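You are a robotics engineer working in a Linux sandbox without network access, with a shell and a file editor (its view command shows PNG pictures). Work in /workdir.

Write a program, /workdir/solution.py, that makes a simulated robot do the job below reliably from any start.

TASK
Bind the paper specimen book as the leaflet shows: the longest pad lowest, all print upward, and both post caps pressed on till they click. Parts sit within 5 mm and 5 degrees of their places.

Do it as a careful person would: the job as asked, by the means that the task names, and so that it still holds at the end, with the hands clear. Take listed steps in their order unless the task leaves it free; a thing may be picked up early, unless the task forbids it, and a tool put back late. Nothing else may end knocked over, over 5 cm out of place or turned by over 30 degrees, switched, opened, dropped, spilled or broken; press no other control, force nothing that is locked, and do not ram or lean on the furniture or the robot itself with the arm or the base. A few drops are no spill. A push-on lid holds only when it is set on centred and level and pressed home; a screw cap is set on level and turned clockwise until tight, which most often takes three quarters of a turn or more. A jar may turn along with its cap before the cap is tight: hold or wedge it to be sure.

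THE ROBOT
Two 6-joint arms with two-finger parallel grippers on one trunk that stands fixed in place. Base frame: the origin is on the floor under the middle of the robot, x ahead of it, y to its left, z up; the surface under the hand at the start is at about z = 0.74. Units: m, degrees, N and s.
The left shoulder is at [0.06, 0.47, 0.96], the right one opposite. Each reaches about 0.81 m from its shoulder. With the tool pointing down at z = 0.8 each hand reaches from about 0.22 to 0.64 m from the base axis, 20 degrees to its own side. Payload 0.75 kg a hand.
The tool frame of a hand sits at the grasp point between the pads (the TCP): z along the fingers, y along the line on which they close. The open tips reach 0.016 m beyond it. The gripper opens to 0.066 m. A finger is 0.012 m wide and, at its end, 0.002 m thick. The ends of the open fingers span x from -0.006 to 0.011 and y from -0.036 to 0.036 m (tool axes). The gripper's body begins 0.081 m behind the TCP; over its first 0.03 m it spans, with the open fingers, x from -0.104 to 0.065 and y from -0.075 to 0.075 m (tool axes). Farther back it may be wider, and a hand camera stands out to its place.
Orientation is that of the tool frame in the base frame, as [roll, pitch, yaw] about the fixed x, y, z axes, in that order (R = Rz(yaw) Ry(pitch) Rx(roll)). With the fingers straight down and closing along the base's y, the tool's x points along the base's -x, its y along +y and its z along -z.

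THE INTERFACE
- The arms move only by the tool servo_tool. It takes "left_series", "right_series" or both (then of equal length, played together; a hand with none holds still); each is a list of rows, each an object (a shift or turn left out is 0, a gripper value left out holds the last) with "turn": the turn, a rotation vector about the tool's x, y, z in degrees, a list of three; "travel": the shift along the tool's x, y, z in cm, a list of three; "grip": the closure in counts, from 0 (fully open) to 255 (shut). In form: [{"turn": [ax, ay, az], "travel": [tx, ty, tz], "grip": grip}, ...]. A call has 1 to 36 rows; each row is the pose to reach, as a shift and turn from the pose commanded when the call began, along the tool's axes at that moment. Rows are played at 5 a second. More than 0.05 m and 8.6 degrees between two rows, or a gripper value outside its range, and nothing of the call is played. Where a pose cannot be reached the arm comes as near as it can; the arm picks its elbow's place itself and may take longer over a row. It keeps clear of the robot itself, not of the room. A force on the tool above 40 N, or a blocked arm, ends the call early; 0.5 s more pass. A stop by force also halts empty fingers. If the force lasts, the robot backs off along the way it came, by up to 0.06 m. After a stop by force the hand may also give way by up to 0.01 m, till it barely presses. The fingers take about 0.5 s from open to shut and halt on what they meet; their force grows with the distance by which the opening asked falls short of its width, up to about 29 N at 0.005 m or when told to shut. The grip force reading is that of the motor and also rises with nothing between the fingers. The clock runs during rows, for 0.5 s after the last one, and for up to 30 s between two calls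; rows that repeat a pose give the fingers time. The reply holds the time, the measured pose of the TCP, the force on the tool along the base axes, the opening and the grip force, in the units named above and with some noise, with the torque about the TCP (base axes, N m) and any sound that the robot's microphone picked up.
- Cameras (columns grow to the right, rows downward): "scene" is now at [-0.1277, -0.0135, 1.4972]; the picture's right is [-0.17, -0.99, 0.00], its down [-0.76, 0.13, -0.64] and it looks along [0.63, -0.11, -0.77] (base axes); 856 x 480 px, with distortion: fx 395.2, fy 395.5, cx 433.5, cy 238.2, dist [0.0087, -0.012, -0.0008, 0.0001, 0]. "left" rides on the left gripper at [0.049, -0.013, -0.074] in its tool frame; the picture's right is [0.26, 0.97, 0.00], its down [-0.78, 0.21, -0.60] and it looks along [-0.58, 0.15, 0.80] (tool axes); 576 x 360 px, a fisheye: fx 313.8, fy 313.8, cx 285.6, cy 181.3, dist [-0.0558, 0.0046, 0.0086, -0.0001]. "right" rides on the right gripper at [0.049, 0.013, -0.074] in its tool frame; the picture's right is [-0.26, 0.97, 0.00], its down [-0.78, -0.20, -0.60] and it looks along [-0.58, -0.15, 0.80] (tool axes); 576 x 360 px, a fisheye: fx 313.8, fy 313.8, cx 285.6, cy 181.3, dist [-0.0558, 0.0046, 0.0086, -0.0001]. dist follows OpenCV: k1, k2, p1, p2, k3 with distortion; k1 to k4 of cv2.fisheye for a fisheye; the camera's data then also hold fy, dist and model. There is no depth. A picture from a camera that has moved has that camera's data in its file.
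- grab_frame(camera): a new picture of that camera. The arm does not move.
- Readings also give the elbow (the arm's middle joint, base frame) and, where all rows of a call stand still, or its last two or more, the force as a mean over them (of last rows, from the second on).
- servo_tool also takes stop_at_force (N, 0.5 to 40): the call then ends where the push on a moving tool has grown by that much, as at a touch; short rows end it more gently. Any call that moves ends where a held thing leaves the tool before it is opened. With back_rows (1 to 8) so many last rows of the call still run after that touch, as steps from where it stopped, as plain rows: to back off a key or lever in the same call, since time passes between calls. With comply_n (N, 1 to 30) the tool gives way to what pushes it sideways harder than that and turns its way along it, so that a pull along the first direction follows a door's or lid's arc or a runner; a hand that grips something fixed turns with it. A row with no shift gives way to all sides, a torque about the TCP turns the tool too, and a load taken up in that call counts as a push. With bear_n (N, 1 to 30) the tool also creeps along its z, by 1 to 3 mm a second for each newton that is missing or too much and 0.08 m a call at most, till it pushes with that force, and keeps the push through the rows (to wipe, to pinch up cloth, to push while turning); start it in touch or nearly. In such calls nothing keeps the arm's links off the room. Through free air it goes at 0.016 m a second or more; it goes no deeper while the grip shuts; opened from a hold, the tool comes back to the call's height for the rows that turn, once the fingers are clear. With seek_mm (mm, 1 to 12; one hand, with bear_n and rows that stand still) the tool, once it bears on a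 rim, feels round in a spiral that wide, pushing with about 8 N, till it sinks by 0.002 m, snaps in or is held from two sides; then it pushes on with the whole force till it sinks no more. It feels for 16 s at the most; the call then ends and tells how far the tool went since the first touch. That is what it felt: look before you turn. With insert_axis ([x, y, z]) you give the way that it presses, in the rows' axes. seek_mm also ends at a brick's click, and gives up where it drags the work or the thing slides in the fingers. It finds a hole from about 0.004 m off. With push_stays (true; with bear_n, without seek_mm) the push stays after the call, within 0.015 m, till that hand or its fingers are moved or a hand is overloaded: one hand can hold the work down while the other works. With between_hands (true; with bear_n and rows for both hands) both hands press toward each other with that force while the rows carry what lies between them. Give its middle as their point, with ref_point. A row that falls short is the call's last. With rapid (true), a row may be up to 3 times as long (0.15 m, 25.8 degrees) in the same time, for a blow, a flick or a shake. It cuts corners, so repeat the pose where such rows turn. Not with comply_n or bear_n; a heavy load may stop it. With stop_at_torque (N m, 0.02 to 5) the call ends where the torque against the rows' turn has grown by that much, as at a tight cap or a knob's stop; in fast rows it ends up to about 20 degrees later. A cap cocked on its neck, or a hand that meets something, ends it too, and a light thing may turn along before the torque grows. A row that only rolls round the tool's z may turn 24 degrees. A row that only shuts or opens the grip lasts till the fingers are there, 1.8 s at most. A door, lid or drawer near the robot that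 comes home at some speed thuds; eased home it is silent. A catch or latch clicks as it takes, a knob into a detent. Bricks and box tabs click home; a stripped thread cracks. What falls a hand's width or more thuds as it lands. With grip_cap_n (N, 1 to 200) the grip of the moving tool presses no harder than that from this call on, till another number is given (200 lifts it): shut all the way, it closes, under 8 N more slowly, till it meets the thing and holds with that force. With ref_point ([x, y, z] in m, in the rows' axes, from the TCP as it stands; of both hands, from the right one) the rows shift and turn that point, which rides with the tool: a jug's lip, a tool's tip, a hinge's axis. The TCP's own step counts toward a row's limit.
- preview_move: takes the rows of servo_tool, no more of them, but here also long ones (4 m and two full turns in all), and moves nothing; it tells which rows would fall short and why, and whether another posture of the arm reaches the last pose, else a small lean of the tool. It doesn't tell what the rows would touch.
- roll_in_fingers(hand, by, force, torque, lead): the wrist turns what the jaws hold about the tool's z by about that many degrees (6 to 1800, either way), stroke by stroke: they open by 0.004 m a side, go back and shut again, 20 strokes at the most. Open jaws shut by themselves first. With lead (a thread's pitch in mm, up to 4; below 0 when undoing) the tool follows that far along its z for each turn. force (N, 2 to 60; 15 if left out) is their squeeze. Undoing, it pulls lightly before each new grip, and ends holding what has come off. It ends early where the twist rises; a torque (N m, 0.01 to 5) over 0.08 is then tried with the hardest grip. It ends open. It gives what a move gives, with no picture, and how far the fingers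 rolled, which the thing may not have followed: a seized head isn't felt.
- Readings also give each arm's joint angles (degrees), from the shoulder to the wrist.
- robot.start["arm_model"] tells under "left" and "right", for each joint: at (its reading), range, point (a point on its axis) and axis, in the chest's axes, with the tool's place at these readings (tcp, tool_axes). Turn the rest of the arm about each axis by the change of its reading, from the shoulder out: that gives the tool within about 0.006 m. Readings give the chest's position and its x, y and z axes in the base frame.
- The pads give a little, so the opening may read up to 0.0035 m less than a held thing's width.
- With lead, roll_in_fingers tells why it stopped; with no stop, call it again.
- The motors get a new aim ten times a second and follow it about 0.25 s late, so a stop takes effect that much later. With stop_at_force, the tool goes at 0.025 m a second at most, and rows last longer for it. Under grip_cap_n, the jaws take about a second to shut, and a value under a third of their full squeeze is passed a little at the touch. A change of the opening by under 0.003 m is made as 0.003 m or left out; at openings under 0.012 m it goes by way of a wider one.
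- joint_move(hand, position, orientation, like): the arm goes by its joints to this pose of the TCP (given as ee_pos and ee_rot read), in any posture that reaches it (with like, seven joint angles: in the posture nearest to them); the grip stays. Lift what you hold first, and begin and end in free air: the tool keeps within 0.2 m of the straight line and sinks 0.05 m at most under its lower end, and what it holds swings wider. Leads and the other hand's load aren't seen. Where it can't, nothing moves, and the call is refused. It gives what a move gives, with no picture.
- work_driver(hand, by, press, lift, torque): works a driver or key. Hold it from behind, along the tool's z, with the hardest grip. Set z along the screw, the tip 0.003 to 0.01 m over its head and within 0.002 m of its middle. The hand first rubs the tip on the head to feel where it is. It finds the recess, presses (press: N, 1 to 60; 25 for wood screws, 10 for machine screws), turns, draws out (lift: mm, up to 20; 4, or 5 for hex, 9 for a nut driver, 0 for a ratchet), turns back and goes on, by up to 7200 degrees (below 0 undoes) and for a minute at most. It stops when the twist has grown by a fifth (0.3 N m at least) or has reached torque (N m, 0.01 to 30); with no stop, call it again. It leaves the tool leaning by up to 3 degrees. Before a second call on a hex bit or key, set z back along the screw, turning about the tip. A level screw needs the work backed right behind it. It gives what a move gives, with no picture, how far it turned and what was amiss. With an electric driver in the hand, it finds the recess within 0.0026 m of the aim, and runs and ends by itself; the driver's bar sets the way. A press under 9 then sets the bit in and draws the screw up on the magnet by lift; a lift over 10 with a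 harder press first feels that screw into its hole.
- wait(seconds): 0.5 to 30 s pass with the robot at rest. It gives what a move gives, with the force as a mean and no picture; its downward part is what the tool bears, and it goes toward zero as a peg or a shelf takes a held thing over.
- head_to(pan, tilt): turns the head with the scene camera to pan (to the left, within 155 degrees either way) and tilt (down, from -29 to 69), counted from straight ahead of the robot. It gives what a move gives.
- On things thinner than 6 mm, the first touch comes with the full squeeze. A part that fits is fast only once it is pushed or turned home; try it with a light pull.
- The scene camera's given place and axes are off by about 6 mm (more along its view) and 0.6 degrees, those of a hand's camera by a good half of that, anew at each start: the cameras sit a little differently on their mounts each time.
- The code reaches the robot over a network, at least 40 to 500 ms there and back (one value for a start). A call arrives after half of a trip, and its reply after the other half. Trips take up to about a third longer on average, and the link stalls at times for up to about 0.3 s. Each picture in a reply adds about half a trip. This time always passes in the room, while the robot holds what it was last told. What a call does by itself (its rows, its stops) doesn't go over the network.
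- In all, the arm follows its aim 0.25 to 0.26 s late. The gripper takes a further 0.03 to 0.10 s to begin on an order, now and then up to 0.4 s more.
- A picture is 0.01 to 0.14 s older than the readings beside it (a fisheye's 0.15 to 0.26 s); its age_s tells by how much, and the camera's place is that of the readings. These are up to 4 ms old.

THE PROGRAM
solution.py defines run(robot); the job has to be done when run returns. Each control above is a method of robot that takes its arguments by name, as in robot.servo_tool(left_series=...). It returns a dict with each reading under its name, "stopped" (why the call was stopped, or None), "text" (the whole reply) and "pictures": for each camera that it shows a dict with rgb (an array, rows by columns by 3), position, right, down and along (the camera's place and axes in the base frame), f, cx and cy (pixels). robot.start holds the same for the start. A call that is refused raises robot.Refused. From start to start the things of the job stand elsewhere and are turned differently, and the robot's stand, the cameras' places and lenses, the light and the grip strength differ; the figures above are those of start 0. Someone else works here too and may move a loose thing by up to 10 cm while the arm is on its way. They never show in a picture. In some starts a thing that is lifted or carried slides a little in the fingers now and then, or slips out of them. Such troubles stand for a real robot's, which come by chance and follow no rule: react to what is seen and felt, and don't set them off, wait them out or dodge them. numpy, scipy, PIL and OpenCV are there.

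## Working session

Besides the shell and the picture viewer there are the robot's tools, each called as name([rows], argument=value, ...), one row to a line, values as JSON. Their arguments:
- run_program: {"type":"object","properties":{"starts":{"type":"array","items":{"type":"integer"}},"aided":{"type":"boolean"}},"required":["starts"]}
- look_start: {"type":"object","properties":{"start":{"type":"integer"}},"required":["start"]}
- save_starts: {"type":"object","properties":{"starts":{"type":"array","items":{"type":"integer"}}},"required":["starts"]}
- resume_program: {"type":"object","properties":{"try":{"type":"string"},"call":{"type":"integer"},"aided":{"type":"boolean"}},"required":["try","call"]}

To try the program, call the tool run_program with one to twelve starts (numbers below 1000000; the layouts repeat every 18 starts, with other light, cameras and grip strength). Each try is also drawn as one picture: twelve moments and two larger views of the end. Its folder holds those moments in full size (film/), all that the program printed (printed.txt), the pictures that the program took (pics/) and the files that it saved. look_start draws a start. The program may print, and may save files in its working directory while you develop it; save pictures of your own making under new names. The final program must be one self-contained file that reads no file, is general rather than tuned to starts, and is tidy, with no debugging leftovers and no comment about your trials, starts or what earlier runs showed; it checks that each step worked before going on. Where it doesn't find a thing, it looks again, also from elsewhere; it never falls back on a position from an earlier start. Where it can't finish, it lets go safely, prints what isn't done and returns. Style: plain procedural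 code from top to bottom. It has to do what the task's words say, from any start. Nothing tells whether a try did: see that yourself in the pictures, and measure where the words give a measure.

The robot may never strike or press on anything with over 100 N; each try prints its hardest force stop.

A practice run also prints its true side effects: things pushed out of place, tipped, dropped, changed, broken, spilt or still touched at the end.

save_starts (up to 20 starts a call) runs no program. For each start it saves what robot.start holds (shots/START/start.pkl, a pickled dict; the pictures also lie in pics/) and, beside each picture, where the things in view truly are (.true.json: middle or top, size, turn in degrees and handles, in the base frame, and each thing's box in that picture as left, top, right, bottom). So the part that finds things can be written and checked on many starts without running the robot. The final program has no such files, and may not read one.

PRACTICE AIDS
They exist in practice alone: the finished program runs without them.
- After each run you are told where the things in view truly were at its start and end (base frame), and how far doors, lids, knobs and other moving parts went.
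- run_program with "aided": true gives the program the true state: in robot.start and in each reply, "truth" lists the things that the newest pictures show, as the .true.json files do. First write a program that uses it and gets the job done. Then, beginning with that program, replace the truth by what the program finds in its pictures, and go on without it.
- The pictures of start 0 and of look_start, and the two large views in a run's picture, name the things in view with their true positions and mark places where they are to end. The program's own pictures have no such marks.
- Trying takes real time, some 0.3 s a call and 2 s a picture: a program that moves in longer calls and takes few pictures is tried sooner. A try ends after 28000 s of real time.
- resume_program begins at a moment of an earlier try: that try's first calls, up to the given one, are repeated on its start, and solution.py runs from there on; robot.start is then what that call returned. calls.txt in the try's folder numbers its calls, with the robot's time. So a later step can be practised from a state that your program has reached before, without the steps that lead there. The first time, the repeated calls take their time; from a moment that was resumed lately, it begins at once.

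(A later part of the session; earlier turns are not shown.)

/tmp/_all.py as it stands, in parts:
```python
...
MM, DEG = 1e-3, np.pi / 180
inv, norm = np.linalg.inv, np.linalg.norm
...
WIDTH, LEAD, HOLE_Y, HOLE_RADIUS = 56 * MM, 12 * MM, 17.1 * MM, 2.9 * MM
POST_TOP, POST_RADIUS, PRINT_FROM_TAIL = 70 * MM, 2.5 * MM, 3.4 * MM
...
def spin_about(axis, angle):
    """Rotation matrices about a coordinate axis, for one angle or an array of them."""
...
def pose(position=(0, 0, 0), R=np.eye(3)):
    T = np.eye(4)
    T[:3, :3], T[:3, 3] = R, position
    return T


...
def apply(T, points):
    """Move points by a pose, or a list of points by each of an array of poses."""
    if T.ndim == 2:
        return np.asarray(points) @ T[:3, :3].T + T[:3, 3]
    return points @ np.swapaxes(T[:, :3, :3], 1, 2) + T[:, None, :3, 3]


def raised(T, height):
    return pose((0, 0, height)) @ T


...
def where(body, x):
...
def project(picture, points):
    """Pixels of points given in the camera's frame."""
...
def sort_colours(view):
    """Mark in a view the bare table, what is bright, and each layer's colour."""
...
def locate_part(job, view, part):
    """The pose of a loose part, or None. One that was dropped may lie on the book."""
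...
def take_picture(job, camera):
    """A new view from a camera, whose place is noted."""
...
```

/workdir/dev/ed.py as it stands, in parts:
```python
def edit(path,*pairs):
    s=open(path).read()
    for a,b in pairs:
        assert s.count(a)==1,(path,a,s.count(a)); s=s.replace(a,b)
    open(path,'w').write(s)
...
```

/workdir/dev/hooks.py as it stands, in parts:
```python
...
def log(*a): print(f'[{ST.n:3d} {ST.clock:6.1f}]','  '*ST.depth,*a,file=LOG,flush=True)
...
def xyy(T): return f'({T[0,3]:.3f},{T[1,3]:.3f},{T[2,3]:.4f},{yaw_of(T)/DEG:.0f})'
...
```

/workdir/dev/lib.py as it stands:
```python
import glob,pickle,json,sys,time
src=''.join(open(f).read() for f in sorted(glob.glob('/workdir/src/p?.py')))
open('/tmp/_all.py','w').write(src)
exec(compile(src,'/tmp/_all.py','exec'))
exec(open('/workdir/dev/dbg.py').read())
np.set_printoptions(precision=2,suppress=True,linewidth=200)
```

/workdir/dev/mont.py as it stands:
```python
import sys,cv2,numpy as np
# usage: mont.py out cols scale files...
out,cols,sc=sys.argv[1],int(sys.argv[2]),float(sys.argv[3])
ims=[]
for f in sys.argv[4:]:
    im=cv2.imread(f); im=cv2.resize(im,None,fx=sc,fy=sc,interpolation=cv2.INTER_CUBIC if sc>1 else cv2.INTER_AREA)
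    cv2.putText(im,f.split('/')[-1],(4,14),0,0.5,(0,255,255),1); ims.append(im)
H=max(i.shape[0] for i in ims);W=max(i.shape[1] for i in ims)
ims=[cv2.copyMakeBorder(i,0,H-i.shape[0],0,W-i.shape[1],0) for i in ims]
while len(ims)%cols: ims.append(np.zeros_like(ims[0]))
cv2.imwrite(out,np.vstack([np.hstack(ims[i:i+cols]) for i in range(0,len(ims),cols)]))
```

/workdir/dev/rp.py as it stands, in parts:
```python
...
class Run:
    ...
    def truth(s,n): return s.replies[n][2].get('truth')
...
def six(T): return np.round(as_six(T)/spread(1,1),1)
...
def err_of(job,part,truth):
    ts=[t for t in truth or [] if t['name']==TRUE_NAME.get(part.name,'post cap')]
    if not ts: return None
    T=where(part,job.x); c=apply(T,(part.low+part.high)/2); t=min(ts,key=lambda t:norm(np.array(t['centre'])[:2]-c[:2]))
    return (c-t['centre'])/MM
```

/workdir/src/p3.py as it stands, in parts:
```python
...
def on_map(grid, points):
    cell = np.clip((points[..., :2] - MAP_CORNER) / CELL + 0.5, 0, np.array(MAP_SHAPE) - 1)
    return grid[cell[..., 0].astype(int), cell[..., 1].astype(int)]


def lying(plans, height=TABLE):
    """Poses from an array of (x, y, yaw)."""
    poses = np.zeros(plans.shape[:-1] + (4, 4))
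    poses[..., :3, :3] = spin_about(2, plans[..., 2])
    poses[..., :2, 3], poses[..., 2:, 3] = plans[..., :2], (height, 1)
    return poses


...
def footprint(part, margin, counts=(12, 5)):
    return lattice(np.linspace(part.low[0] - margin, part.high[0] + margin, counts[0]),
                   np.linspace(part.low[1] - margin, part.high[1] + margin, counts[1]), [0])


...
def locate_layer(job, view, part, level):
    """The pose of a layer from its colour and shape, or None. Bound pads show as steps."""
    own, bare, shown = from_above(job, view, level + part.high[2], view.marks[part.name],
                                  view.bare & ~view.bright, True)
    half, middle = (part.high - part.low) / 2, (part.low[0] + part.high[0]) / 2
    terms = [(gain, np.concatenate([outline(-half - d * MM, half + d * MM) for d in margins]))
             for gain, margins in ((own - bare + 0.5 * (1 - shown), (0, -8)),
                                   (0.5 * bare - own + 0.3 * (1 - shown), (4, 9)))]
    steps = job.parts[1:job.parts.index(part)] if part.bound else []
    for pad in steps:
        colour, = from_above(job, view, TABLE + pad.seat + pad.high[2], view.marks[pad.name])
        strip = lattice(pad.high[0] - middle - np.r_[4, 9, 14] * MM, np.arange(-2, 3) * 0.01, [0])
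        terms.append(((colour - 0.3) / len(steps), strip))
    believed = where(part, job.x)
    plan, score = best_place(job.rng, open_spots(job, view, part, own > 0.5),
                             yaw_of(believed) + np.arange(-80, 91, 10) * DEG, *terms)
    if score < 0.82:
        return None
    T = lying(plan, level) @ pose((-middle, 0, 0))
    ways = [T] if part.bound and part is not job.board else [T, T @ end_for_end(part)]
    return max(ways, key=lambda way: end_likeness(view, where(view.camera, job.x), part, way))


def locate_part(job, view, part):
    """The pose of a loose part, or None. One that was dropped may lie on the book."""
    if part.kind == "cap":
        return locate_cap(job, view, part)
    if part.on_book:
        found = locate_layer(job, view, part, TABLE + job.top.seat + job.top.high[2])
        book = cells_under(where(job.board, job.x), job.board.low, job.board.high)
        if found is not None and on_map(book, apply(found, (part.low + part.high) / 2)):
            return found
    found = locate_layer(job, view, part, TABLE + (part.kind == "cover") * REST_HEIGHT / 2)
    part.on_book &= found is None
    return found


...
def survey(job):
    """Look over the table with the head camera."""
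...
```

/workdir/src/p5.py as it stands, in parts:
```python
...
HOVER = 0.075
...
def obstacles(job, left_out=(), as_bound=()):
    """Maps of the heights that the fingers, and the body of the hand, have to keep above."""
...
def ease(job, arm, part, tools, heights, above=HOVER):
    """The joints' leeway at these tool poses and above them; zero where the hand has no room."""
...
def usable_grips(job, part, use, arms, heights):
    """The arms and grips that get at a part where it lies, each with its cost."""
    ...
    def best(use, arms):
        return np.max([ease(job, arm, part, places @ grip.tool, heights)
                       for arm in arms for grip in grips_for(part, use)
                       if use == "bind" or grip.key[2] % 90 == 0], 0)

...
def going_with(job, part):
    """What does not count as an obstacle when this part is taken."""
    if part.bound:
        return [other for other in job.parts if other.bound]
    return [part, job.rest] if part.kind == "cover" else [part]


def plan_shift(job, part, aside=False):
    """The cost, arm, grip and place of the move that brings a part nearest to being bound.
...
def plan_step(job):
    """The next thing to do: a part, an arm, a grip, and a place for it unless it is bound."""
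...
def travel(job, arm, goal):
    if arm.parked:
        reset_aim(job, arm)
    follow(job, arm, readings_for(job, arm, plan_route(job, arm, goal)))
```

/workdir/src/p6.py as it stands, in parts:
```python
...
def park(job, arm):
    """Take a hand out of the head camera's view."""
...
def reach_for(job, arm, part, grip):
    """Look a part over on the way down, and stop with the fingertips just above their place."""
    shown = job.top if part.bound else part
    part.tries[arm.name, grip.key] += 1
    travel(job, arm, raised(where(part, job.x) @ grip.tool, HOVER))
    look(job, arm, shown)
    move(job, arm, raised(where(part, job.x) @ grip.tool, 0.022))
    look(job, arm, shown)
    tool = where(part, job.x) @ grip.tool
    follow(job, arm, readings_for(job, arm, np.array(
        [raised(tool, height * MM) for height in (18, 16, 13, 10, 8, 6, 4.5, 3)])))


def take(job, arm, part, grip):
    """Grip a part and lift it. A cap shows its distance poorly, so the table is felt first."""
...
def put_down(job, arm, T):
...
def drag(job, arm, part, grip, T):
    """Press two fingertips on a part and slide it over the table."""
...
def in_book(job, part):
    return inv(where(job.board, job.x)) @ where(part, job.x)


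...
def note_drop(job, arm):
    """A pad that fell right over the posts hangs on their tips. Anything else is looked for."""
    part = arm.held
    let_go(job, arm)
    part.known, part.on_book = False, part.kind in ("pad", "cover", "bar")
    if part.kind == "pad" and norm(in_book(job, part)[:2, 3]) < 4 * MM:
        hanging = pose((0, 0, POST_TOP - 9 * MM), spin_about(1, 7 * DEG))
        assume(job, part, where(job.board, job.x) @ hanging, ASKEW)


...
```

```bash
cd /workdir && python - <<'E'
exec(open('/workdir/dev/ed.py').read())
edit('src/p3.py',('''TABLE + job.top.seat + job.top.high[2])''','''where(job.top, job.x)[2, 3] + job.top.high[2])'''))
E
cat > /tmp/t.py <<'E'
exec(open('/workdir/dev/rp.py').read())
import re
for k,name in (('27:9','front cover'),('27:11','front cover'),('27:8','orange pad'),('27:12','spine bar')):
    r=Run(k); nd=[int(l[1:4]) for l in open(r.dir+'/log.txt') if 'DROPPED '+name in l][0]; n=min(n for n in r.snap if n>nd and r.snap[n][0]=='scene')
    job,cam=r.job(n); p=[p for p in job.parts if not p.bound][0]
    survey(job); print(k,n,p.name,p.known,p.on_book,np.round(err_of(job,p,r.truth(n)),1),six(inv(where(job.board,job.x))@where(p,job.x)),where(job.board,job.x)[2,3],where(job.top,job.x)[2,3]-job.top.seat)
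    try: pl=plan_step(job); print('   ',pl[0].name,pl[1].name,pl[2].key)
    except Setback as e: print(e)
E
python /tmp/t.py; for s in 10 13; do grep -n -A28 "DROPPED .* B" runs/027_start$s/log.txt | grep -E "DROPPED|look|landed|  \. |opening|held" | cut -d: -f2- | sed -E 's/  +/ /g' | cut -c1-150 | head -24; done
```

```text
27:9 286 front cover True False [ 40.9  15.8 -45.5] [-22.9  17.1   5.8   0.1   0.1   1.8] 0.7402208588548325 0.740191154060425
    second cap left ('carry', np.float64(0.0), 150, -18)
27:11 315 front cover True False [ 40.5  17.5 -45.5] [-0.6 38.2  5.9  0.1  0.2  0.7] 0.7401217175130523 0.740166962411951
    second cap left ('carry', np.float64(0.0), 30, 0)
27:8 244 orange pad False True [-4.   0.1 34.1] [ 9.2 -2.2 87.  -0.1 -0.4 -0.3] 0.7398771931812499 0.7399119960119731
    white pad right ('bind', np.float64(0.004499999999999999), 0, 0)
27:12 441 spine bar True True [11.4 -4.5 -7.2] [10.8  0.4 54.5  0.1 -0.1  3.8] 0.7403518739987217 0.7403451624875221
    first cap right ('carry', np.float64(0.0), 60, -18)
[197 392.3] DROPPED orange pad B [-3. 3. 18.] 10
204-[197 392.3] set_opening left 0.066
205-[198 394.0] opening 0.066 0.1
206-[198 394.0] set_opening left 0.066
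207-[199 395.6] opening 0.066 0.0
9/./././. *orang:9/9/9/9/. yello:./7/6/./. white:9/9/././. spine:9/9/9/./. err[-3.5 -2.5 -3.1] yaw0 ttilt10
9/./././. *orang:9/9/9/9/. yello:-- white:9/9/././. spine:9/9/9/9/. err[-3.4 -2.3 -2.3] yaw0 ttilt10
218-[210 416.7] landed [-0.5 -0.6 -0. ] rot [ 0.3 0.2 -0.2] F [3.3, -2.3, -1.0]
219-[210 416.7] set_opening left 0
220-[211 418.5] opening 0.0552 33.0
9/9/9/9/. *yello:9/9/./9/9 front:9/9/./9/. white:9/./././. err[-3.6 -1.9 -0.5] yaw0 ttilt0 err[-3.9 -2.3 0.2] yaw-0 ttilt0
223-[214 422.6] held [-7. 0.2 -2.6 -0.1 -0.3 -0.1] in book [12.1 1.2 91.9 -0.1 -0.2 0.3]
9/9/9/9/. yello:9/9/././. white:9/9/././. spine:9/././9/. err[-2.4 -1.9 -0.7] yaw-0 ttilt1
226-[216 426.0] held [-7. 0.2 -2.6 -0. -0.3 -0.1] in book [ 1.2 1.5 73.6 0.8 -0.2 -0.2]
228-[219 431.8] landed [-1. 0.8 -3.1] rot [0.1 0.3 0.4] F [-3.8, 2.9, -1.9]
9/9/9/9/. yello:9/9/././. white:9/9/././. spine:9/./9/9/. err[-2.4 -2.1 -0. ] yaw-0 ttilt0
[143 326.7] DROPPED blue pad B [-1. 0. 24.] 17
138-[143 326.7] set_opening left 0.066
139-[144 328.6] opening 0.0659 0.0
140-[144 328.6] set_opening left 0.066
141-[145 330.2] opening 0.0659 0.0
9/./././. *blue:9/9/9/9/. pink:9/9/9/./. white:9/9/././. spine:9/9/9/9/. front:9/9/././. err[-0.4 1.2 0.1] yaw-1 ttilt17
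9/./././. *blue:9/9/9/9/. pink:-- spine:9/9/9/9/. yello:9/8/./9/. err[-0.4 1.2 0.4] yaw-1 ttilt17
152-[158 355.3] landed [-1.1 -0. 1.6] rot [0. 0.2 0.1] F [1.3, -0.3, -0.1]
153-[158 355.3] set_opening left 0
154-[159 357.1] opening 0.055 22.5
9/9/4/9/. *pink:9/9/./9/9 spine:9/9/9/9/. front:9/9/./9/. err[-0.8 1.9 0.7] yaw-1 ttilt1 err[-0.9 2.4 -0.1] yaw-1 ttilt0
157-[162 361.2] held [-10.3 0.1 -3.8 -0.4 0.4 0.2] in book [14.8 1. 90.6 0.3 0.3 -0.3]
9/9/9/9/. pink:9/9/./9/9 spine:9/9/9/9/. front:9/9/./9/. err[-0. 1.4 -0.4] yaw-1 ttilt1
160-[164 364.4] held [-10.3 0.1 -3.7 -0.3 0.7 0.2] in book [-0.7 1.6 73.9 0.7 -0.1 -0.1]
162-[171 377.4] landed [-0.9 0.3 -5.3] rot [-0.1 0.8 -0.1] F [4.4, -3.0, -2.6]
9/9/8/9/. pink:9/9/./9/. spine:9/9/9/9/. front:9/9/./9/. white:9/./././. err[-0.1 1.9 0.3] yaw-1 ttilt1
[192 419.7] DROPPED yellow pad B [ 2. 1. 25.] 6
189-[192 419.7] set_opening left 0.066
190-[193 421.7] opening 0.0659 0.1
191-[193 421.7] set_opening left 0.066
192-[194 423.2] opening 0.0659 0.0
9/./././. *yello:9/9/9/9/. white:9/9/././. spine:9/9/9/9/. front:9/9/././. err[-0.6 2.3 0.9] yaw-0 ttilt6
9/./././. *yello:9/9/9/9/. white:9/9/././. blue:./9/././. spine:9/9/9/9/. front:9/9/././. err[-0.5 1.9 1.2] yaw-0 ttilt6
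203-[206 446.5] landed [ 0.5 -1.2 0.1] rot [0.4 0. 0.3] F [8.9, -4.2, -1.8]
```

```bash
cd /workdir && cat > /tmp/t2.py <<'E'
exec(open('/workdir/dev/rp.py').read())
_bp=best_place; L=[]
def best_place(*a):
    r=_bp(*a); L.append((np.round(r[0],3),round(float(r[1]),2))); return r
ims=[]
for k,name in (('27:9','front cover'),('27:11','front cover'),('27:10','front cover'),('27:12','front cover')):
    r=Run(k); nd=[int(l[1:4]) for l in open(r.dir+'/log.txt') if 'DROPPED '+name in l][0]; n=min(n for n in r.snap if n>nd and r.snap[n][0]=='scene')
    job,cam=r.job(n); p=[p for p in job.parts if not p.bound][0]
    view=take_picture(job,cam); sort_colours(view); L.clear(); locate_part(job,view,p); print(k,L)
    c=project(view.picture,apply(inv(where(cam,job.x))@where(job.board,job.x),[(0.09,0,.03)]))[0].astype(int)
    im=view.rgb[...,::-1].astype(np.uint8); m=np.dstack([view.marks[p.name]*255,view.bare*100,view.bright*255]).astype(np.uint8)
    ims.append(np.vstack([a[c[1]-45:c[1]+45,c[0]-60:c[0]+60] for a in (im,m)]))
cv2.imwrite('v.png',cv2.resize(np.hstack(ims),None,fx=3,fy=3,interpolation=cv2.INTER_NEAREST))
E
python /tmp/t2.py
```

```text
27:9 [(array([ 0.52,  0.21, -2.38]), 0.79), (array([ 0.56,  0.22, -2.38]), 0.96)]
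27:11 [(array([ 0.48,  0.21, -1.67]), 0.74), (array([ 0.52,  0.22, -1.66]), 0.91)]
27:10 [(array([ 0.44,  0.18, -1.57]), 0.81), (array([ 0.47,  0.19, -1.58]), 0.95)]
27:12 [(array([ 0.55,  0.26, -1.44]), 1.02)]
```

View /workdir/v.png

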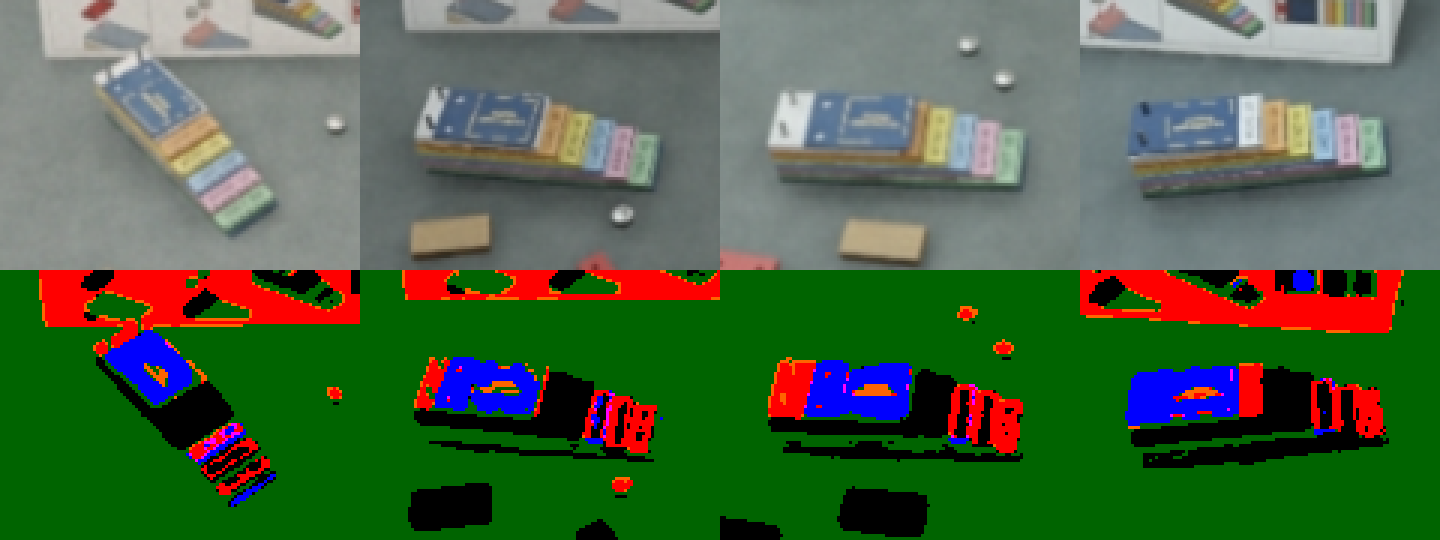

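```bash
cd /workdir && python - <<'E'
exec(open('/workdir/dev/ed.py').read())
edit('src/p3.py',('''    if score < 0.82:''','''    if score < (0.65 if part.on_book else 0.82):'''))
edit('src/p6.py',('''    """A pad that fell right over the posts hangs on their tips. Anything else is looked for."""''','''    """A pad that fell over the posts may hang on their tips. Anything else is looked for."""'''),
('''    if part.kind == "pad" and norm(in_book(job, part)[:2, 3]) < 4 * MM:
        hanging = pose((0, 0, POST_TOP - 9 * MM), spin_about(1, 7 * DEG))
''','''    off_posts = in_book(job, part)[:2, 3]
    if part.kind == "pad" and norm(off_posts) < LEAD + POST_RADIUS:
        hanging = pose((*off_posts / 2, POST_TOP - 6 * MM), spin_about(1, 10 * DEG))
'''))
E
python /tmp/t.py; cat > dev/far.py <<'E'

# dev test: push a part far out, as if someone had moved it; stop once it is back within reach
_ns=next_step; _std=still_to_do
def next_step(job):
    if all(a.calibrated for a in job.arms) and not hasattr(job,'did'):
        for a in job.arms: park(job,a)
        survey(job); rng=np.random.default_rng(); best=None
        kinds=rng.permutation(['pad','bar','cap','cover'])
        for kind in kinds:
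            for p in [p for p in job.parts if p.kind==kind and p.known]:
                H=obstacles(job,going_with(job,p)); 
                places=lying(rng.uniform((0.5,-0.2,-np.pi),(0.72,0.2,np.pi),(60000,3)))
                places=places[(on_map(H.fingers,apply(places,footprint(p,.012,(12,4))))==0).all(1)]
                mid=apply(places,[(p.low+p.high)/2])[:,0]; r=np.min([norm((mid-a.shoulder)[:,:2],axis=1) for a in job.arms],0)
                places=places[(r>(0.712 if kind!='pad' else 0.72))&(r<0.745)]
                if not len(places): continue
                for cost,arm,grip in usable_grips(job,p,'carry',job.arms,H):
                    if grip.key[3]!=47: continue
                    e=ease(job,arm,p,places@grip.tool,H)
                    if e.max()>3.2: best=(p,arm,grip,places[e.argmax()]); break
                if best: break
            if best: break
        job.did=best and best[0]; log('FAR',best and (best[0].name,xyy(best[3]))); print('FAR',best and (best[0].name,best[2].key,xyy(best[3])))
        if best:
            take(job,*[best[i] for i in (1,0,2)]); put_down(job,best[1],best[3]); best[0].tries.clear(); job.n=0
        return
    if getattr(job,'did',None):
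        for a in job.arms: park(job,a)
        survey(job); p=job.did; job.n+=1
        r=min(norm((apply(where(p,job.x),(p.low+p.high)/2)-a.shoulder)[:2]) for a in job.arms); print('r',round(r,3))
        plan=plan_shift(job,p)
        if r<0.66 or job.n>4 or not plan: job.did=None; print('end',plan is not None); return
        _,arm,grip,place=plan; print(grip.key); log('PLAN',p.name,grip.key)
        if grip.use=='drag': return drag(job,arm,p,grip,place)
        take(job,arm,p,grip); put_down(job,arm,place); return
    _ns(job)
def still_to_do(job): return [] if getattr(job,'did',1) is None else _std(job)
E
dev/mk.sh dev/far.py
```

```text
27:9 286 front cover True True [-6.9  3.2  0.1] [21.1 -5.6 51.3  0.1  0.1  1.5] 0.7402208588548325 0.740191154060425
    front cover left ('bind', 0.004, 0, 0)
27:11 315 front cover True False [ 40.5  17.5 -45.5] [-0.6 38.2  5.9  0.1  0.2  0.7] 0.7401217175130523 0.740166962411951
    second cap left ('carry', np.float64(0.0), 30, 0)
27:8 244 orange pad True False [ 44.8 -27.  -53. ] [-18.8 -59.4   0.1   0.   -0.1  10.6] 0.7398771931812499 0.7399119960119731
    spine bar right ('carry', np.float64(0.0), 90, -18)
27:12 441 spine bar True True [11.4 -4.5 -7.2] [10.8  0.4 54.5  0.1 -0.1  3.8] 0.7403518739987217 0.7403451624875221
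    first cap right ('carry', np.float64(0.0), 60, -18)
ok
```

run_program(starts=[14,15,16,17,0,8], aided=true)

```text
start 14: the program ran to its end; ended at 167 s after 72 calls; force stops 0; side effects: none; picture: runs/028_start14/film.png
truly, at the start (base frame, m): back board middle [0.463, 0.232, 0.775], turned -9.0 degrees; green paper pad middle [0.389, -0.227, 0.744], turned 37.0 degrees; pink paper pad middle [0.394, 0.401, 0.744], turned -94.0 degrees; blue paper pad middle [0.335, 0.011, 0.744], turned -166.0 degrees; yellow paper pad middle [0.512, 0.418, 0.744], turned 103.0 degrees; orange paper pad middle [0.271, 0.48, 0.744], turned -27.0 degrees; white paper pad middle [0.504, 0.094, 0.744], turned -71.0 degrees; front cover middle [0.303, 0.294, 0.753], turned -82.0 degrees; spine bar middle [0.331, 0.12, 0.744], turned 55.0 degrees; post cap middle [0.407, 0.091, 0.746], turned 50.0 degrees; post cap middle [0.449, -0.095, 0.746], turned -173.0 degrees
truly, at the end (base frame, m): back board middle [0.463, 0.232, 0.775], turned -9.0 degrees; green paper pad middle [0.389, -0.227, 0.744], turned 37.0 degrees; pink paper pad middle [0.628, 0.253, 0.744], turned -73.0 degrees; blue paper pad middle [0.335, 0.011, 0.744], turned -166.0 degrees; yellow paper pad middle [0.512, 0.418, 0.744], turned 103.0 degrees; orange paper pad middle [0.271, 0.48, 0.744], turned -27.0 degrees; white paper pad middle [0.504, 0.094, 0.744], turned -71.0 degrees; front cover middle [0.303, 0.294, 0.753], turned -82.0 degrees; spine bar middle [0.331, 0.12, 0.744], turned 55.0 degrees; post cap middle [0.407, 0.091, 0.746], turned 50.0 degrees; post cap middle [0.449, -0.095, 0.746], turned -173.0 degrees
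FAR ('pink pad', ('carry', np.float64(0.07849999999999999), 0, 47), '(0.629,0.172,0.7400,-27)')
r 0.711
('carry', np.float64(0.04229999999999998), 0, 35)
Setback: the left arm was stopped: stopped in row 6 (left hand): the held thing left the tool; the commanded pose is now the measured one
r 0.703
('carry', np.float64(0.04229999999999998), 0, 35)
r 0.603
end True
Not in place: green pad, pink pad, blue pad, yellow pad, orange pad, white pad, front cover, spine bar, first cap, second cap

start 15: the program crashed; ended at 76 s after 30 calls; force stops 0; side effects: none; picture: runs/028_start15/film.png
truly, at the start (base frame, m): back board middle [0.439, 0.162, 0.775], turned -87.0 degrees; green paper pad middle [0.32, -0.195, 0.744], turned 113.0 degrees; pink paper pad middle [0.282, 0.132, 0.744], turned -90.0 degrees; blue paper pad middle [0.548, -0.019, 0.744], turned 107.0 degrees; yellow paper pad middle [0.514, 0.408, 0.744], turned -147.0 degrees; orange paper pad middle [0.38, 0.411, 0.744], turned -83.0 degrees; white paper pad middle [0.446, -0.069, 0.744], turned -98.0 degrees; front cover middle [0.36, 0.23, 0.753], turned -90.0 degrees; spine bar middle [0.579, 0.162, 0.744], turned -132.0 degrees; post cap middle [0.299, 0.325, 0.746], turned -46.0 degrees; post cap middle [0.38, -0.055, 0.746], turned -102.0 degrees
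truly, at the end (base frame, m): back board middle [0.439, 0.162, 0.775], turned -87.0 degrees; green paper pad middle [0.32, -0.195, 0.744], turned 113.0 degrees; pink paper pad middle [0.282, 0.132, 0.744], turned -90.0 degrees; blue paper pad middle [0.548, -0.019, 0.744], turned 107.0 degrees; yellow paper pad middle [0.514, 0.408, 0.744], turned -147.0 degrees; orange paper pad middle [0.38, 0.411, 0.744], turned -83.0 degrees; white paper pad middle [0.446, -0.069, 0.744], turned -98.0 degrees; front cover middle [0.36, 0.23, 0.753], turned -90.0 degrees; spine bar middle [0.579, 0.162, 0.744], turned -132.0 degrees; post cap middle [0.299, 0.325, 0.746], turned -46.0 degrees; post cap middle [0.38, -0.055, 0.746], turned -102.0 degrees; cover rest middle [0.36, 0.23, 0.746], turned -90.0 degrees
FAR ('first cap', ('carry', np.float64(0.0), 90, 47), '(0.619,0.028,0.7400,-119)')
Setback: the first cap is not where it was
Traceback (most recent call last):
  File "solution.py", line 1853, in run
    try: _run(Proxy(robot))
         ~~~~^^^^^^^^^^^^^^
  File "solution.py", line 1727, in run
    next_step(job)
    ~~~~~~~~~^^^^^
  File "solution.py", line 1884, in next_step
    survey(job); p=job.did; job.n+=1
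                            ^^^^^
AttributeError: 'Record' object has no attribute 'n'

start 16: the program crashed; ended at 71 s after 28 calls; force stops 0; side effects: none; picture: runs/028_start16/film.png
truly, at the start (base frame, m): back board middle [0.577, -0.001, 0.775], turned -163.0 degrees; green paper pad middle [0.393, -0.184, 0.744], turned 84.0 degrees; pink paper pad middle [0.488, 0.174, 0.744], turned -94.0 degrees; blue paper pad middle [0.61, -0.349, 0.744], turned -10.0 degrees; yellow paper pad middle [0.637, 0.178, 0.744], turned -95.0 degrees; orange paper pad middle [0.396, 0.334, 0.744], turned 18.0 degrees; white paper pad middle [0.591, -0.224, 0.744], turned -68.0 degrees; front cover middle [0.403, 0.077, 0.753], turned -99.0 degrees; spine bar middle [0.357, -0.026, 0.744], turned -74.0 degrees; post cap middle [0.489, -0.119, 0.746], turned 139.0 degrees; post cap middle [0.446, -0.005, 0.746], turned 86.0 degrees
truly, at the end (base frame, m): back board middle [0.577, -0.001, 0.775], turned -163.0 degrees; green paper pad middle [0.393, -0.184, 0.744], turned 84.0 degrees; pink paper pad middle [0.488, 0.174, 0.744], turned -94.0 degrees; blue paper pad middle [0.61, -0.349, 0.744], turned -10.0 degrees; yellow paper pad middle [0.637, 0.178, 0.744], turned -95.0 degrees; orange paper pad middle [0.396, 0.334, 0.744], turned 18.0 degrees; white paper pad middle [0.591, -0.224, 0.744], turned -68.0 degrees; front cover middle [0.403, 0.077, 0.753], turned -99.0 degrees; spine bar middle [0.357, -0.026, 0.744], turned -74.0 degrees; post cap middle [0.489, -0.119, 0.746], turned 139.0 degrees; post cap middle [0.446, -0.005, 0.746], turned 86.0 degrees
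FAR ('first cap', ('carry', np.float64(0.0), 90, 47), '(0.657,-0.081,0.7400,-59)')
Setback: the first cap is not where it was
Traceback (most recent call last):
  File "solution.py", line 1853, in run
    try: _run(Proxy(robot))
         ~~~~^^^^^^^^^^^^^^
  File "solution.py", line 1727, in run
    next_step(job)
    ~~~~~~~~~^^^^^
  File "solution.py", line 1884, in next_step
    survey(job); p=job.did; job.n+=1
                            ^^^^^
AttributeError: 'Record' object has no attribute 'n'

start 17: the program crashed; ended at 74 s after 30 calls; force stops 0; side effects: none; picture: runs/028_start17/film.png
truly, at the start (base frame, m): back board middle [0.599, 0.091, 0.775], turned 153.0 degrees; green paper pad middle [0.354, -0.176, 0.744], turned -91.0 degrees; pink paper pad middle [0.496, 0.299, 0.744], turned -100.0 degrees; blue paper pad middle [0.66, -0.308, 0.744], turned -173.0 degrees; yellow paper pad middle [0.616, 0.261, 0.744], turned -59.0 degrees; orange paper pad middle [0.371, 0.344, 0.744], turned -171.0 degrees; white paper pad middle [0.543, -0.158, 0.744], turned -63.0 degrees; front cover middle [0.406, 0.123, 0.753], turned -84.0 degrees; spine bar middle [0.423, -0.002, 0.744], turned -69.0 degrees; post cap middle [0.608, -0.05, 0.746], turned -32.0 degrees; post cap middle [0.444, -0.224, 0.746], turned -83.0 degrees
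truly, at the end (base frame, m): back board middle [0.599, 0.091, 0.775], turned 153.0 degrees; green paper pad middle [0.354, -0.176, 0.744], turned -91.0 degrees; pink paper pad middle [0.496, 0.299, 0.744], turned -100.0 degrees; blue paper pad middle [0.66, -0.308, 0.744], turned -173.0 degrees; yellow paper pad middle [0.616, 0.261, 0.744], turned -59.0 degrees; orange paper pad middle [0.371, 0.344, 0.744], turned -171.0 degrees; white paper pad middle [0.543, -0.158, 0.744], turned -63.0 degrees; front cover middle [0.406, 0.123, 0.753], turned -84.0 degrees; spine bar middle [0.423, -0.002, 0.744], turned -69.0 degrees; post cap middle [0.608, -0.05, 0.746], turned -32.0 degrees; post cap middle [0.444, -0.224, 0.746], turned -83.0 degrees
FAR ('first cap', ('carry', np.float64(0.0), 120, 47), '(0.682,-0.123,0.7400,-98)')
Setback: the first cap is not where it was
Traceback (most recent call last):
  File "solution.py", line 1853, in run
    try: _run(Proxy(robot))
         ~~~~^^^^^^^^^^^^^^
  File "solution.py", line 1727, in run
    next_step(job)
    ~~~~~~~~~^^^^^
  File "solution.py", line 1884, in next_step
    survey(job); p=job.did; job.n+=1
                            ^^^^^
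AttributeError: 'Record' object has no attribute 'n'

start 0: the program ran to its end; ended at 160 s after 65 calls; force stops 0; side effects: none; picture: runs/028_start0/film.png
truly, at the start (base frame, m): back board middle [0.436, -0.169, 0.775], turned 92.0 degrees; green paper pad middle [0.309, -0.407, 0.744], turned -83.0 degrees; pink paper pad middle [0.423, 0.098, 0.744], turned -119.0 degrees; blue paper pad middle [0.553, -0.182, 0.744], turned -85.0 degrees; yellow paper pad middle [0.541, 0.052, 0.744], turned 86.0 degrees; orange paper pad middle [0.305, 0.114, 0.744], turned -86.0 degrees; white paper pad middle [0.434, -0.365, 0.744], turned -91.0 degrees; front cover middle [0.315, -0.061, 0.753], turned -72.0 degrees; spine bar middle [0.354, -0.234, 0.744], turned -137.0 degrees; post cap middle [0.423, -0.446, 0.746], turned -64.0 degrees; post cap middle [0.567, -0.332, 0.746], turned -6.0 degrees; specimen book leaflet middle [0.744, -0.121, 0.873], turned -87.0 degrees
truly, at the end (base frame, m): back board middle [0.436, -0.169, 0.775], turned 92.0 degrees; green paper pad middle [0.309, -0.407, 0.744], turned -83.0 degrees; pink paper pad middle [0.448, 0.072, 0.744], turned -99.0 degrees; blue paper pad middle [0.553, -0.182, 0.744], turned -85.0 degrees; yellow paper pad middle [0.541, 0.052, 0.744], turned 86.0 degrees; orange paper pad middle [0.305, 0.114, 0.744], turned -86.0 degrees; white paper pad middle [0.434, -0.365, 0.744], turned -91.0 degrees; front cover middle [0.315, -0.061, 0.753], turned -72.0 degrees; spine bar middle [0.354, -0.234, 0.744], turned -137.0 degrees; post cap middle [0.423, -0.446, 0.746], turned -64.0 degrees; post cap middle [0.567, -0.332, 0.746], turned -6.0 degrees; yellow tier card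 middle [0.378, 0.855, 0.781], turned -90.0 degrees; orange tier card middle [0.426, 0.855, 0.793], turned -90.0 degrees; red tier card middle [0.474, 0.855, 0.804], turned -90.0 degrees
FAR ('pink pad', ('carry', np.float64(0.04229999999999998), 0, 47), '(0.644,0.192,0.7400,-5)')
r 0.721
('carry', np.float64(0.04229999999999998), 180, -35)
r 0.549
end True
Not in place: green pad, pink pad, blue pad, yellow pad, orange pad, white pad, front cover, spine bar, first cap, second cap

start 8: the program ran to its end; ended at 153 s after 61 calls; force stops 0; side effects: none; picture: runs/028_start8/film.png
truly, at the start (base frame, m): back board middle [0.465, -0.196, 0.775], turned 94.0 degrees; green paper pad middle [0.279, -0.462, 0.744], turned 95.0 degrees; pink paper pad middle [0.325, 0.004, 0.744], turned -170.0 degrees; blue paper pad middle [0.537, -0.464, 0.744], turned 71.0 degrees; yellow paper pad middle [0.525, 0.118, 0.744], turned 165.0 degrees; orange paper pad middle [0.339, 0.162, 0.744], turned 77.0 degrees; white paper pad middle [0.415, -0.456, 0.744], turned -94.0 degrees; front cover middle [0.337, -0.243, 0.753], turned -93.0 degrees; spine bar middle [0.25, -0.211, 0.744], turned -77.0 degrees; post cap middle [0.293, -0.147, 0.746], turned 103.0 degrees; post cap middle [0.449, -0.333, 0.746], turned -159.0 degrees
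truly, at the end (base frame, m): back board middle [0.465, -0.196, 0.775], turned 94.0 degrees; green paper pad middle [0.279, -0.462, 0.744], turned 95.0 degrees; pink paper pad middle [0.325, 0.004, 0.744], turned -170.0 degrees; blue paper pad middle [0.537, -0.464, 0.744], turned 71.0 degrees; yellow paper pad middle [0.525, 0.118, 0.744], turned 165.0 degrees; orange paper pad middle [0.339, 0.162, 0.744], turned 77.0 degrees; white paper pad middle [0.415, -0.456, 0.744], turned -94.0 degrees; front cover middle [0.343, -0.101, 0.741], turned -22.0 degrees; spine bar middle [0.25, -0.211, 0.744], turned -77.0 degrees; post cap middle [0.293, -0.147, 0.746], turned 103.0 degrees; post cap middle [0.449, -0.333, 0.746], turned -159.0 degrees; yellow tier card middle [0.328, 0.805, 0.781], turned -90.0 degrees; orange tier card middle [0.376, 0.805, 0.793], turned -90.0 degrees; red tier card middle [0.424, 0.805, 0.804], turned -90.0 degrees; header card middle [0.472, 0.805, 0.818], turned -90.0 degrees; grooved card holder middle [0.4, 0.805, 0.753], turned -90.0 degrees
FAR ('front cover', ('carry', np.float64(0.031000000000000007), 0, 47), '(0.578,-0.017,0.7400,44)')
r 0.704
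('carry', np.float64(0.013800000000000003), 0, 35)
r 0.461
end True
Not in place: green pad, pink pad, blue pad, yellow pad, orange pad, white pad, front cover, spine bar, first cap, second cap
```

```bash
cd /workdir && for s in 15 16 17; do grep -E " look " runs/028_start$s/log.txt | tail -2 | cut -c1-200; done; python dev/mont.py v.png 3 0.7 $(for s in 15 16 17; do ls runs/028_start$s/d0*.jpg | tail -2 | head -1; done); python /tmp/t2.py 2>&1 | head -2; python dev/mont.py v.png 3 0.7 $(for s in 15 16 17; do ls runs/028_start$s/d0*.jpg | tail -2 | head -1; done)
```

```text
[ 18   44.4]    look finge:9/./././. back:9/./9/./. green:9/9/././. blue:9/9/././. white:9/./9/./.
[ 24   62.6]      look finge:8/./././. *first:-- *first:-- *first:-- *first:-- *first:-- *first:--  err[-3.8 -4.8  0. ] yaw41 ttilt0
[ 18   46.0]    look finge:9/./././. white:9/9/8/./. front:9/9/8/./. green:9/9/9/./. spine:9/9/9/./.
[ 23   60.2]      look finge:9/./././. *first:-- *first:-- *first:-- *first:-- *first:-- *first:--  err[-7.   0.5  0. ] yaw-82 ttilt0
[ 20   46.9]    look finge:9/./././. white:9/9/9/./. green:9/9/9/9/. front:9/9/9/./. blue:9/./././.
[ 25   63.2]      look finge:5/./././. *first:-- *first:-- *first:-- *first:-- *first:-- *first:--  err[-6.8  0.1  0. ] yaw88 ttilt0
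27:9 [(array([ 0.52,  0.21, -2.38]), 0.79)]
27:11 [(array([ 0.48,  0.21, -1.67]), 0.74)]
```

View /workdir/v.png

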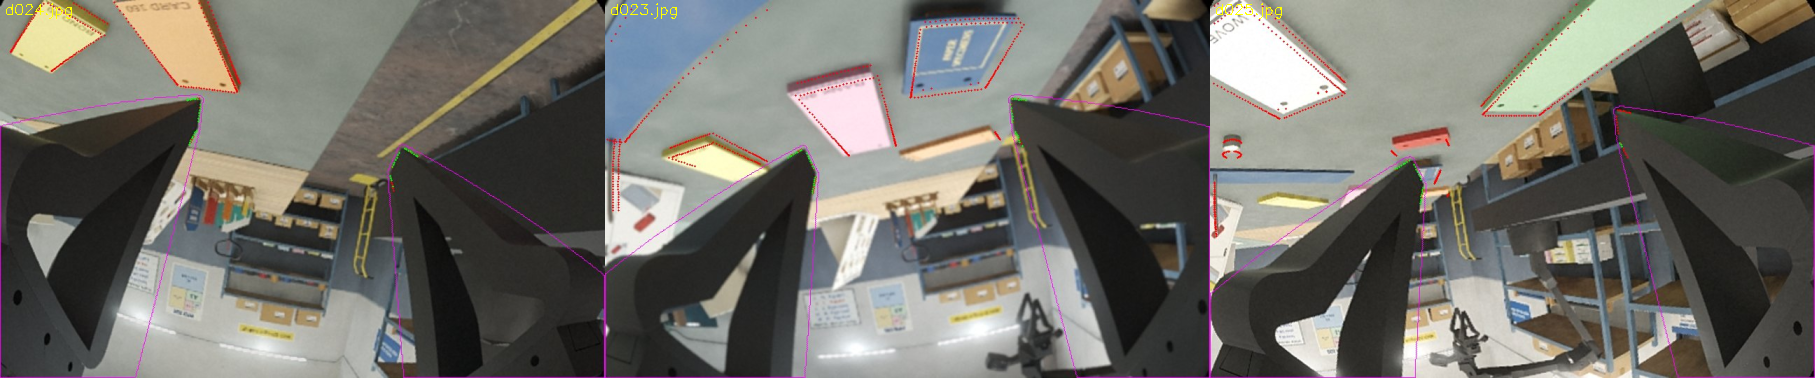

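```bash
cd /workdir && python - <<'E'
exec(open('/workdir/dev/ed.py').read())
edit('src/p6.py',('''    """Look a part over on the way down, and stop with the fingertips just above their place."""
''','''    """Look a part over on the way down, and stop with the fingertips just above their place.

    A hand that leans far back on its camera sees the part only if it comes along the fingers.
    """
'''),('''    travel(job, arm, raised(where(part, job.x) @ grip.tool, HOVER))
''','''    tool = where(part, job.x) @ grip.tool
    travel(job, arm, tool @ pose((0, 0, HOVER / tool[2, 2])) if tool[2, 0] < -0.4
           else raised(tool, HOVER))
'''))
edit('dev/far.py',("job.did=best and best[0];","job.n=0; job.did=best and best[0];"),("['pad','bar','cap','cover']","['bar','cap']"))
E
cat > /tmp/t3.py <<'E'
exec(open('/workdir/dev/rp.py').read())
_bp=best_place; L=[]
def best_place(*a):
    r=_bp(*a); L.append((r[0] is not None and np.round(r[0],3),round(float(r[1]),2))); return r
r=Run('27:11')
for seed in range(3):
    job,cam=r.job(315); job.rng=np.random.default_rng(seed); L.clear(); b0=where(job.board,job.x); survey(job); print(L[1:4],six(inv(b0)@where(job.board,job.x)))
E
python /tmp/t3.py; dev/mk.sh dev/far.py
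```

```text
[(array([ 0.88,  0.35, -2.88]), 0.34), (array([ 0.48,  0.21, -1.67]), 0.75), (array([ 0.34,  0.1 , -0.97]), 1.3)] [ 0. -0.  0. -0. -0.  0.]
[(array([ 0.88,  0.35, -2.88]), 0.34), (array([ 0.48,  0.21, -1.67]), 0.76), (array([ 0.34,  0.1 , -0.97]), 1.3)] [ 0. -0.  0. -0. -0.  0.]
[(array([ 0.88,  0.35, -2.9 ]), 0.34), (array([ 0.48,  0.21, -1.66]), 0.76), (array([ 0.34,  0.1 , -0.98]), 1.27)] [ 0. -0.  0. -0. -0.  0.]
ok
```

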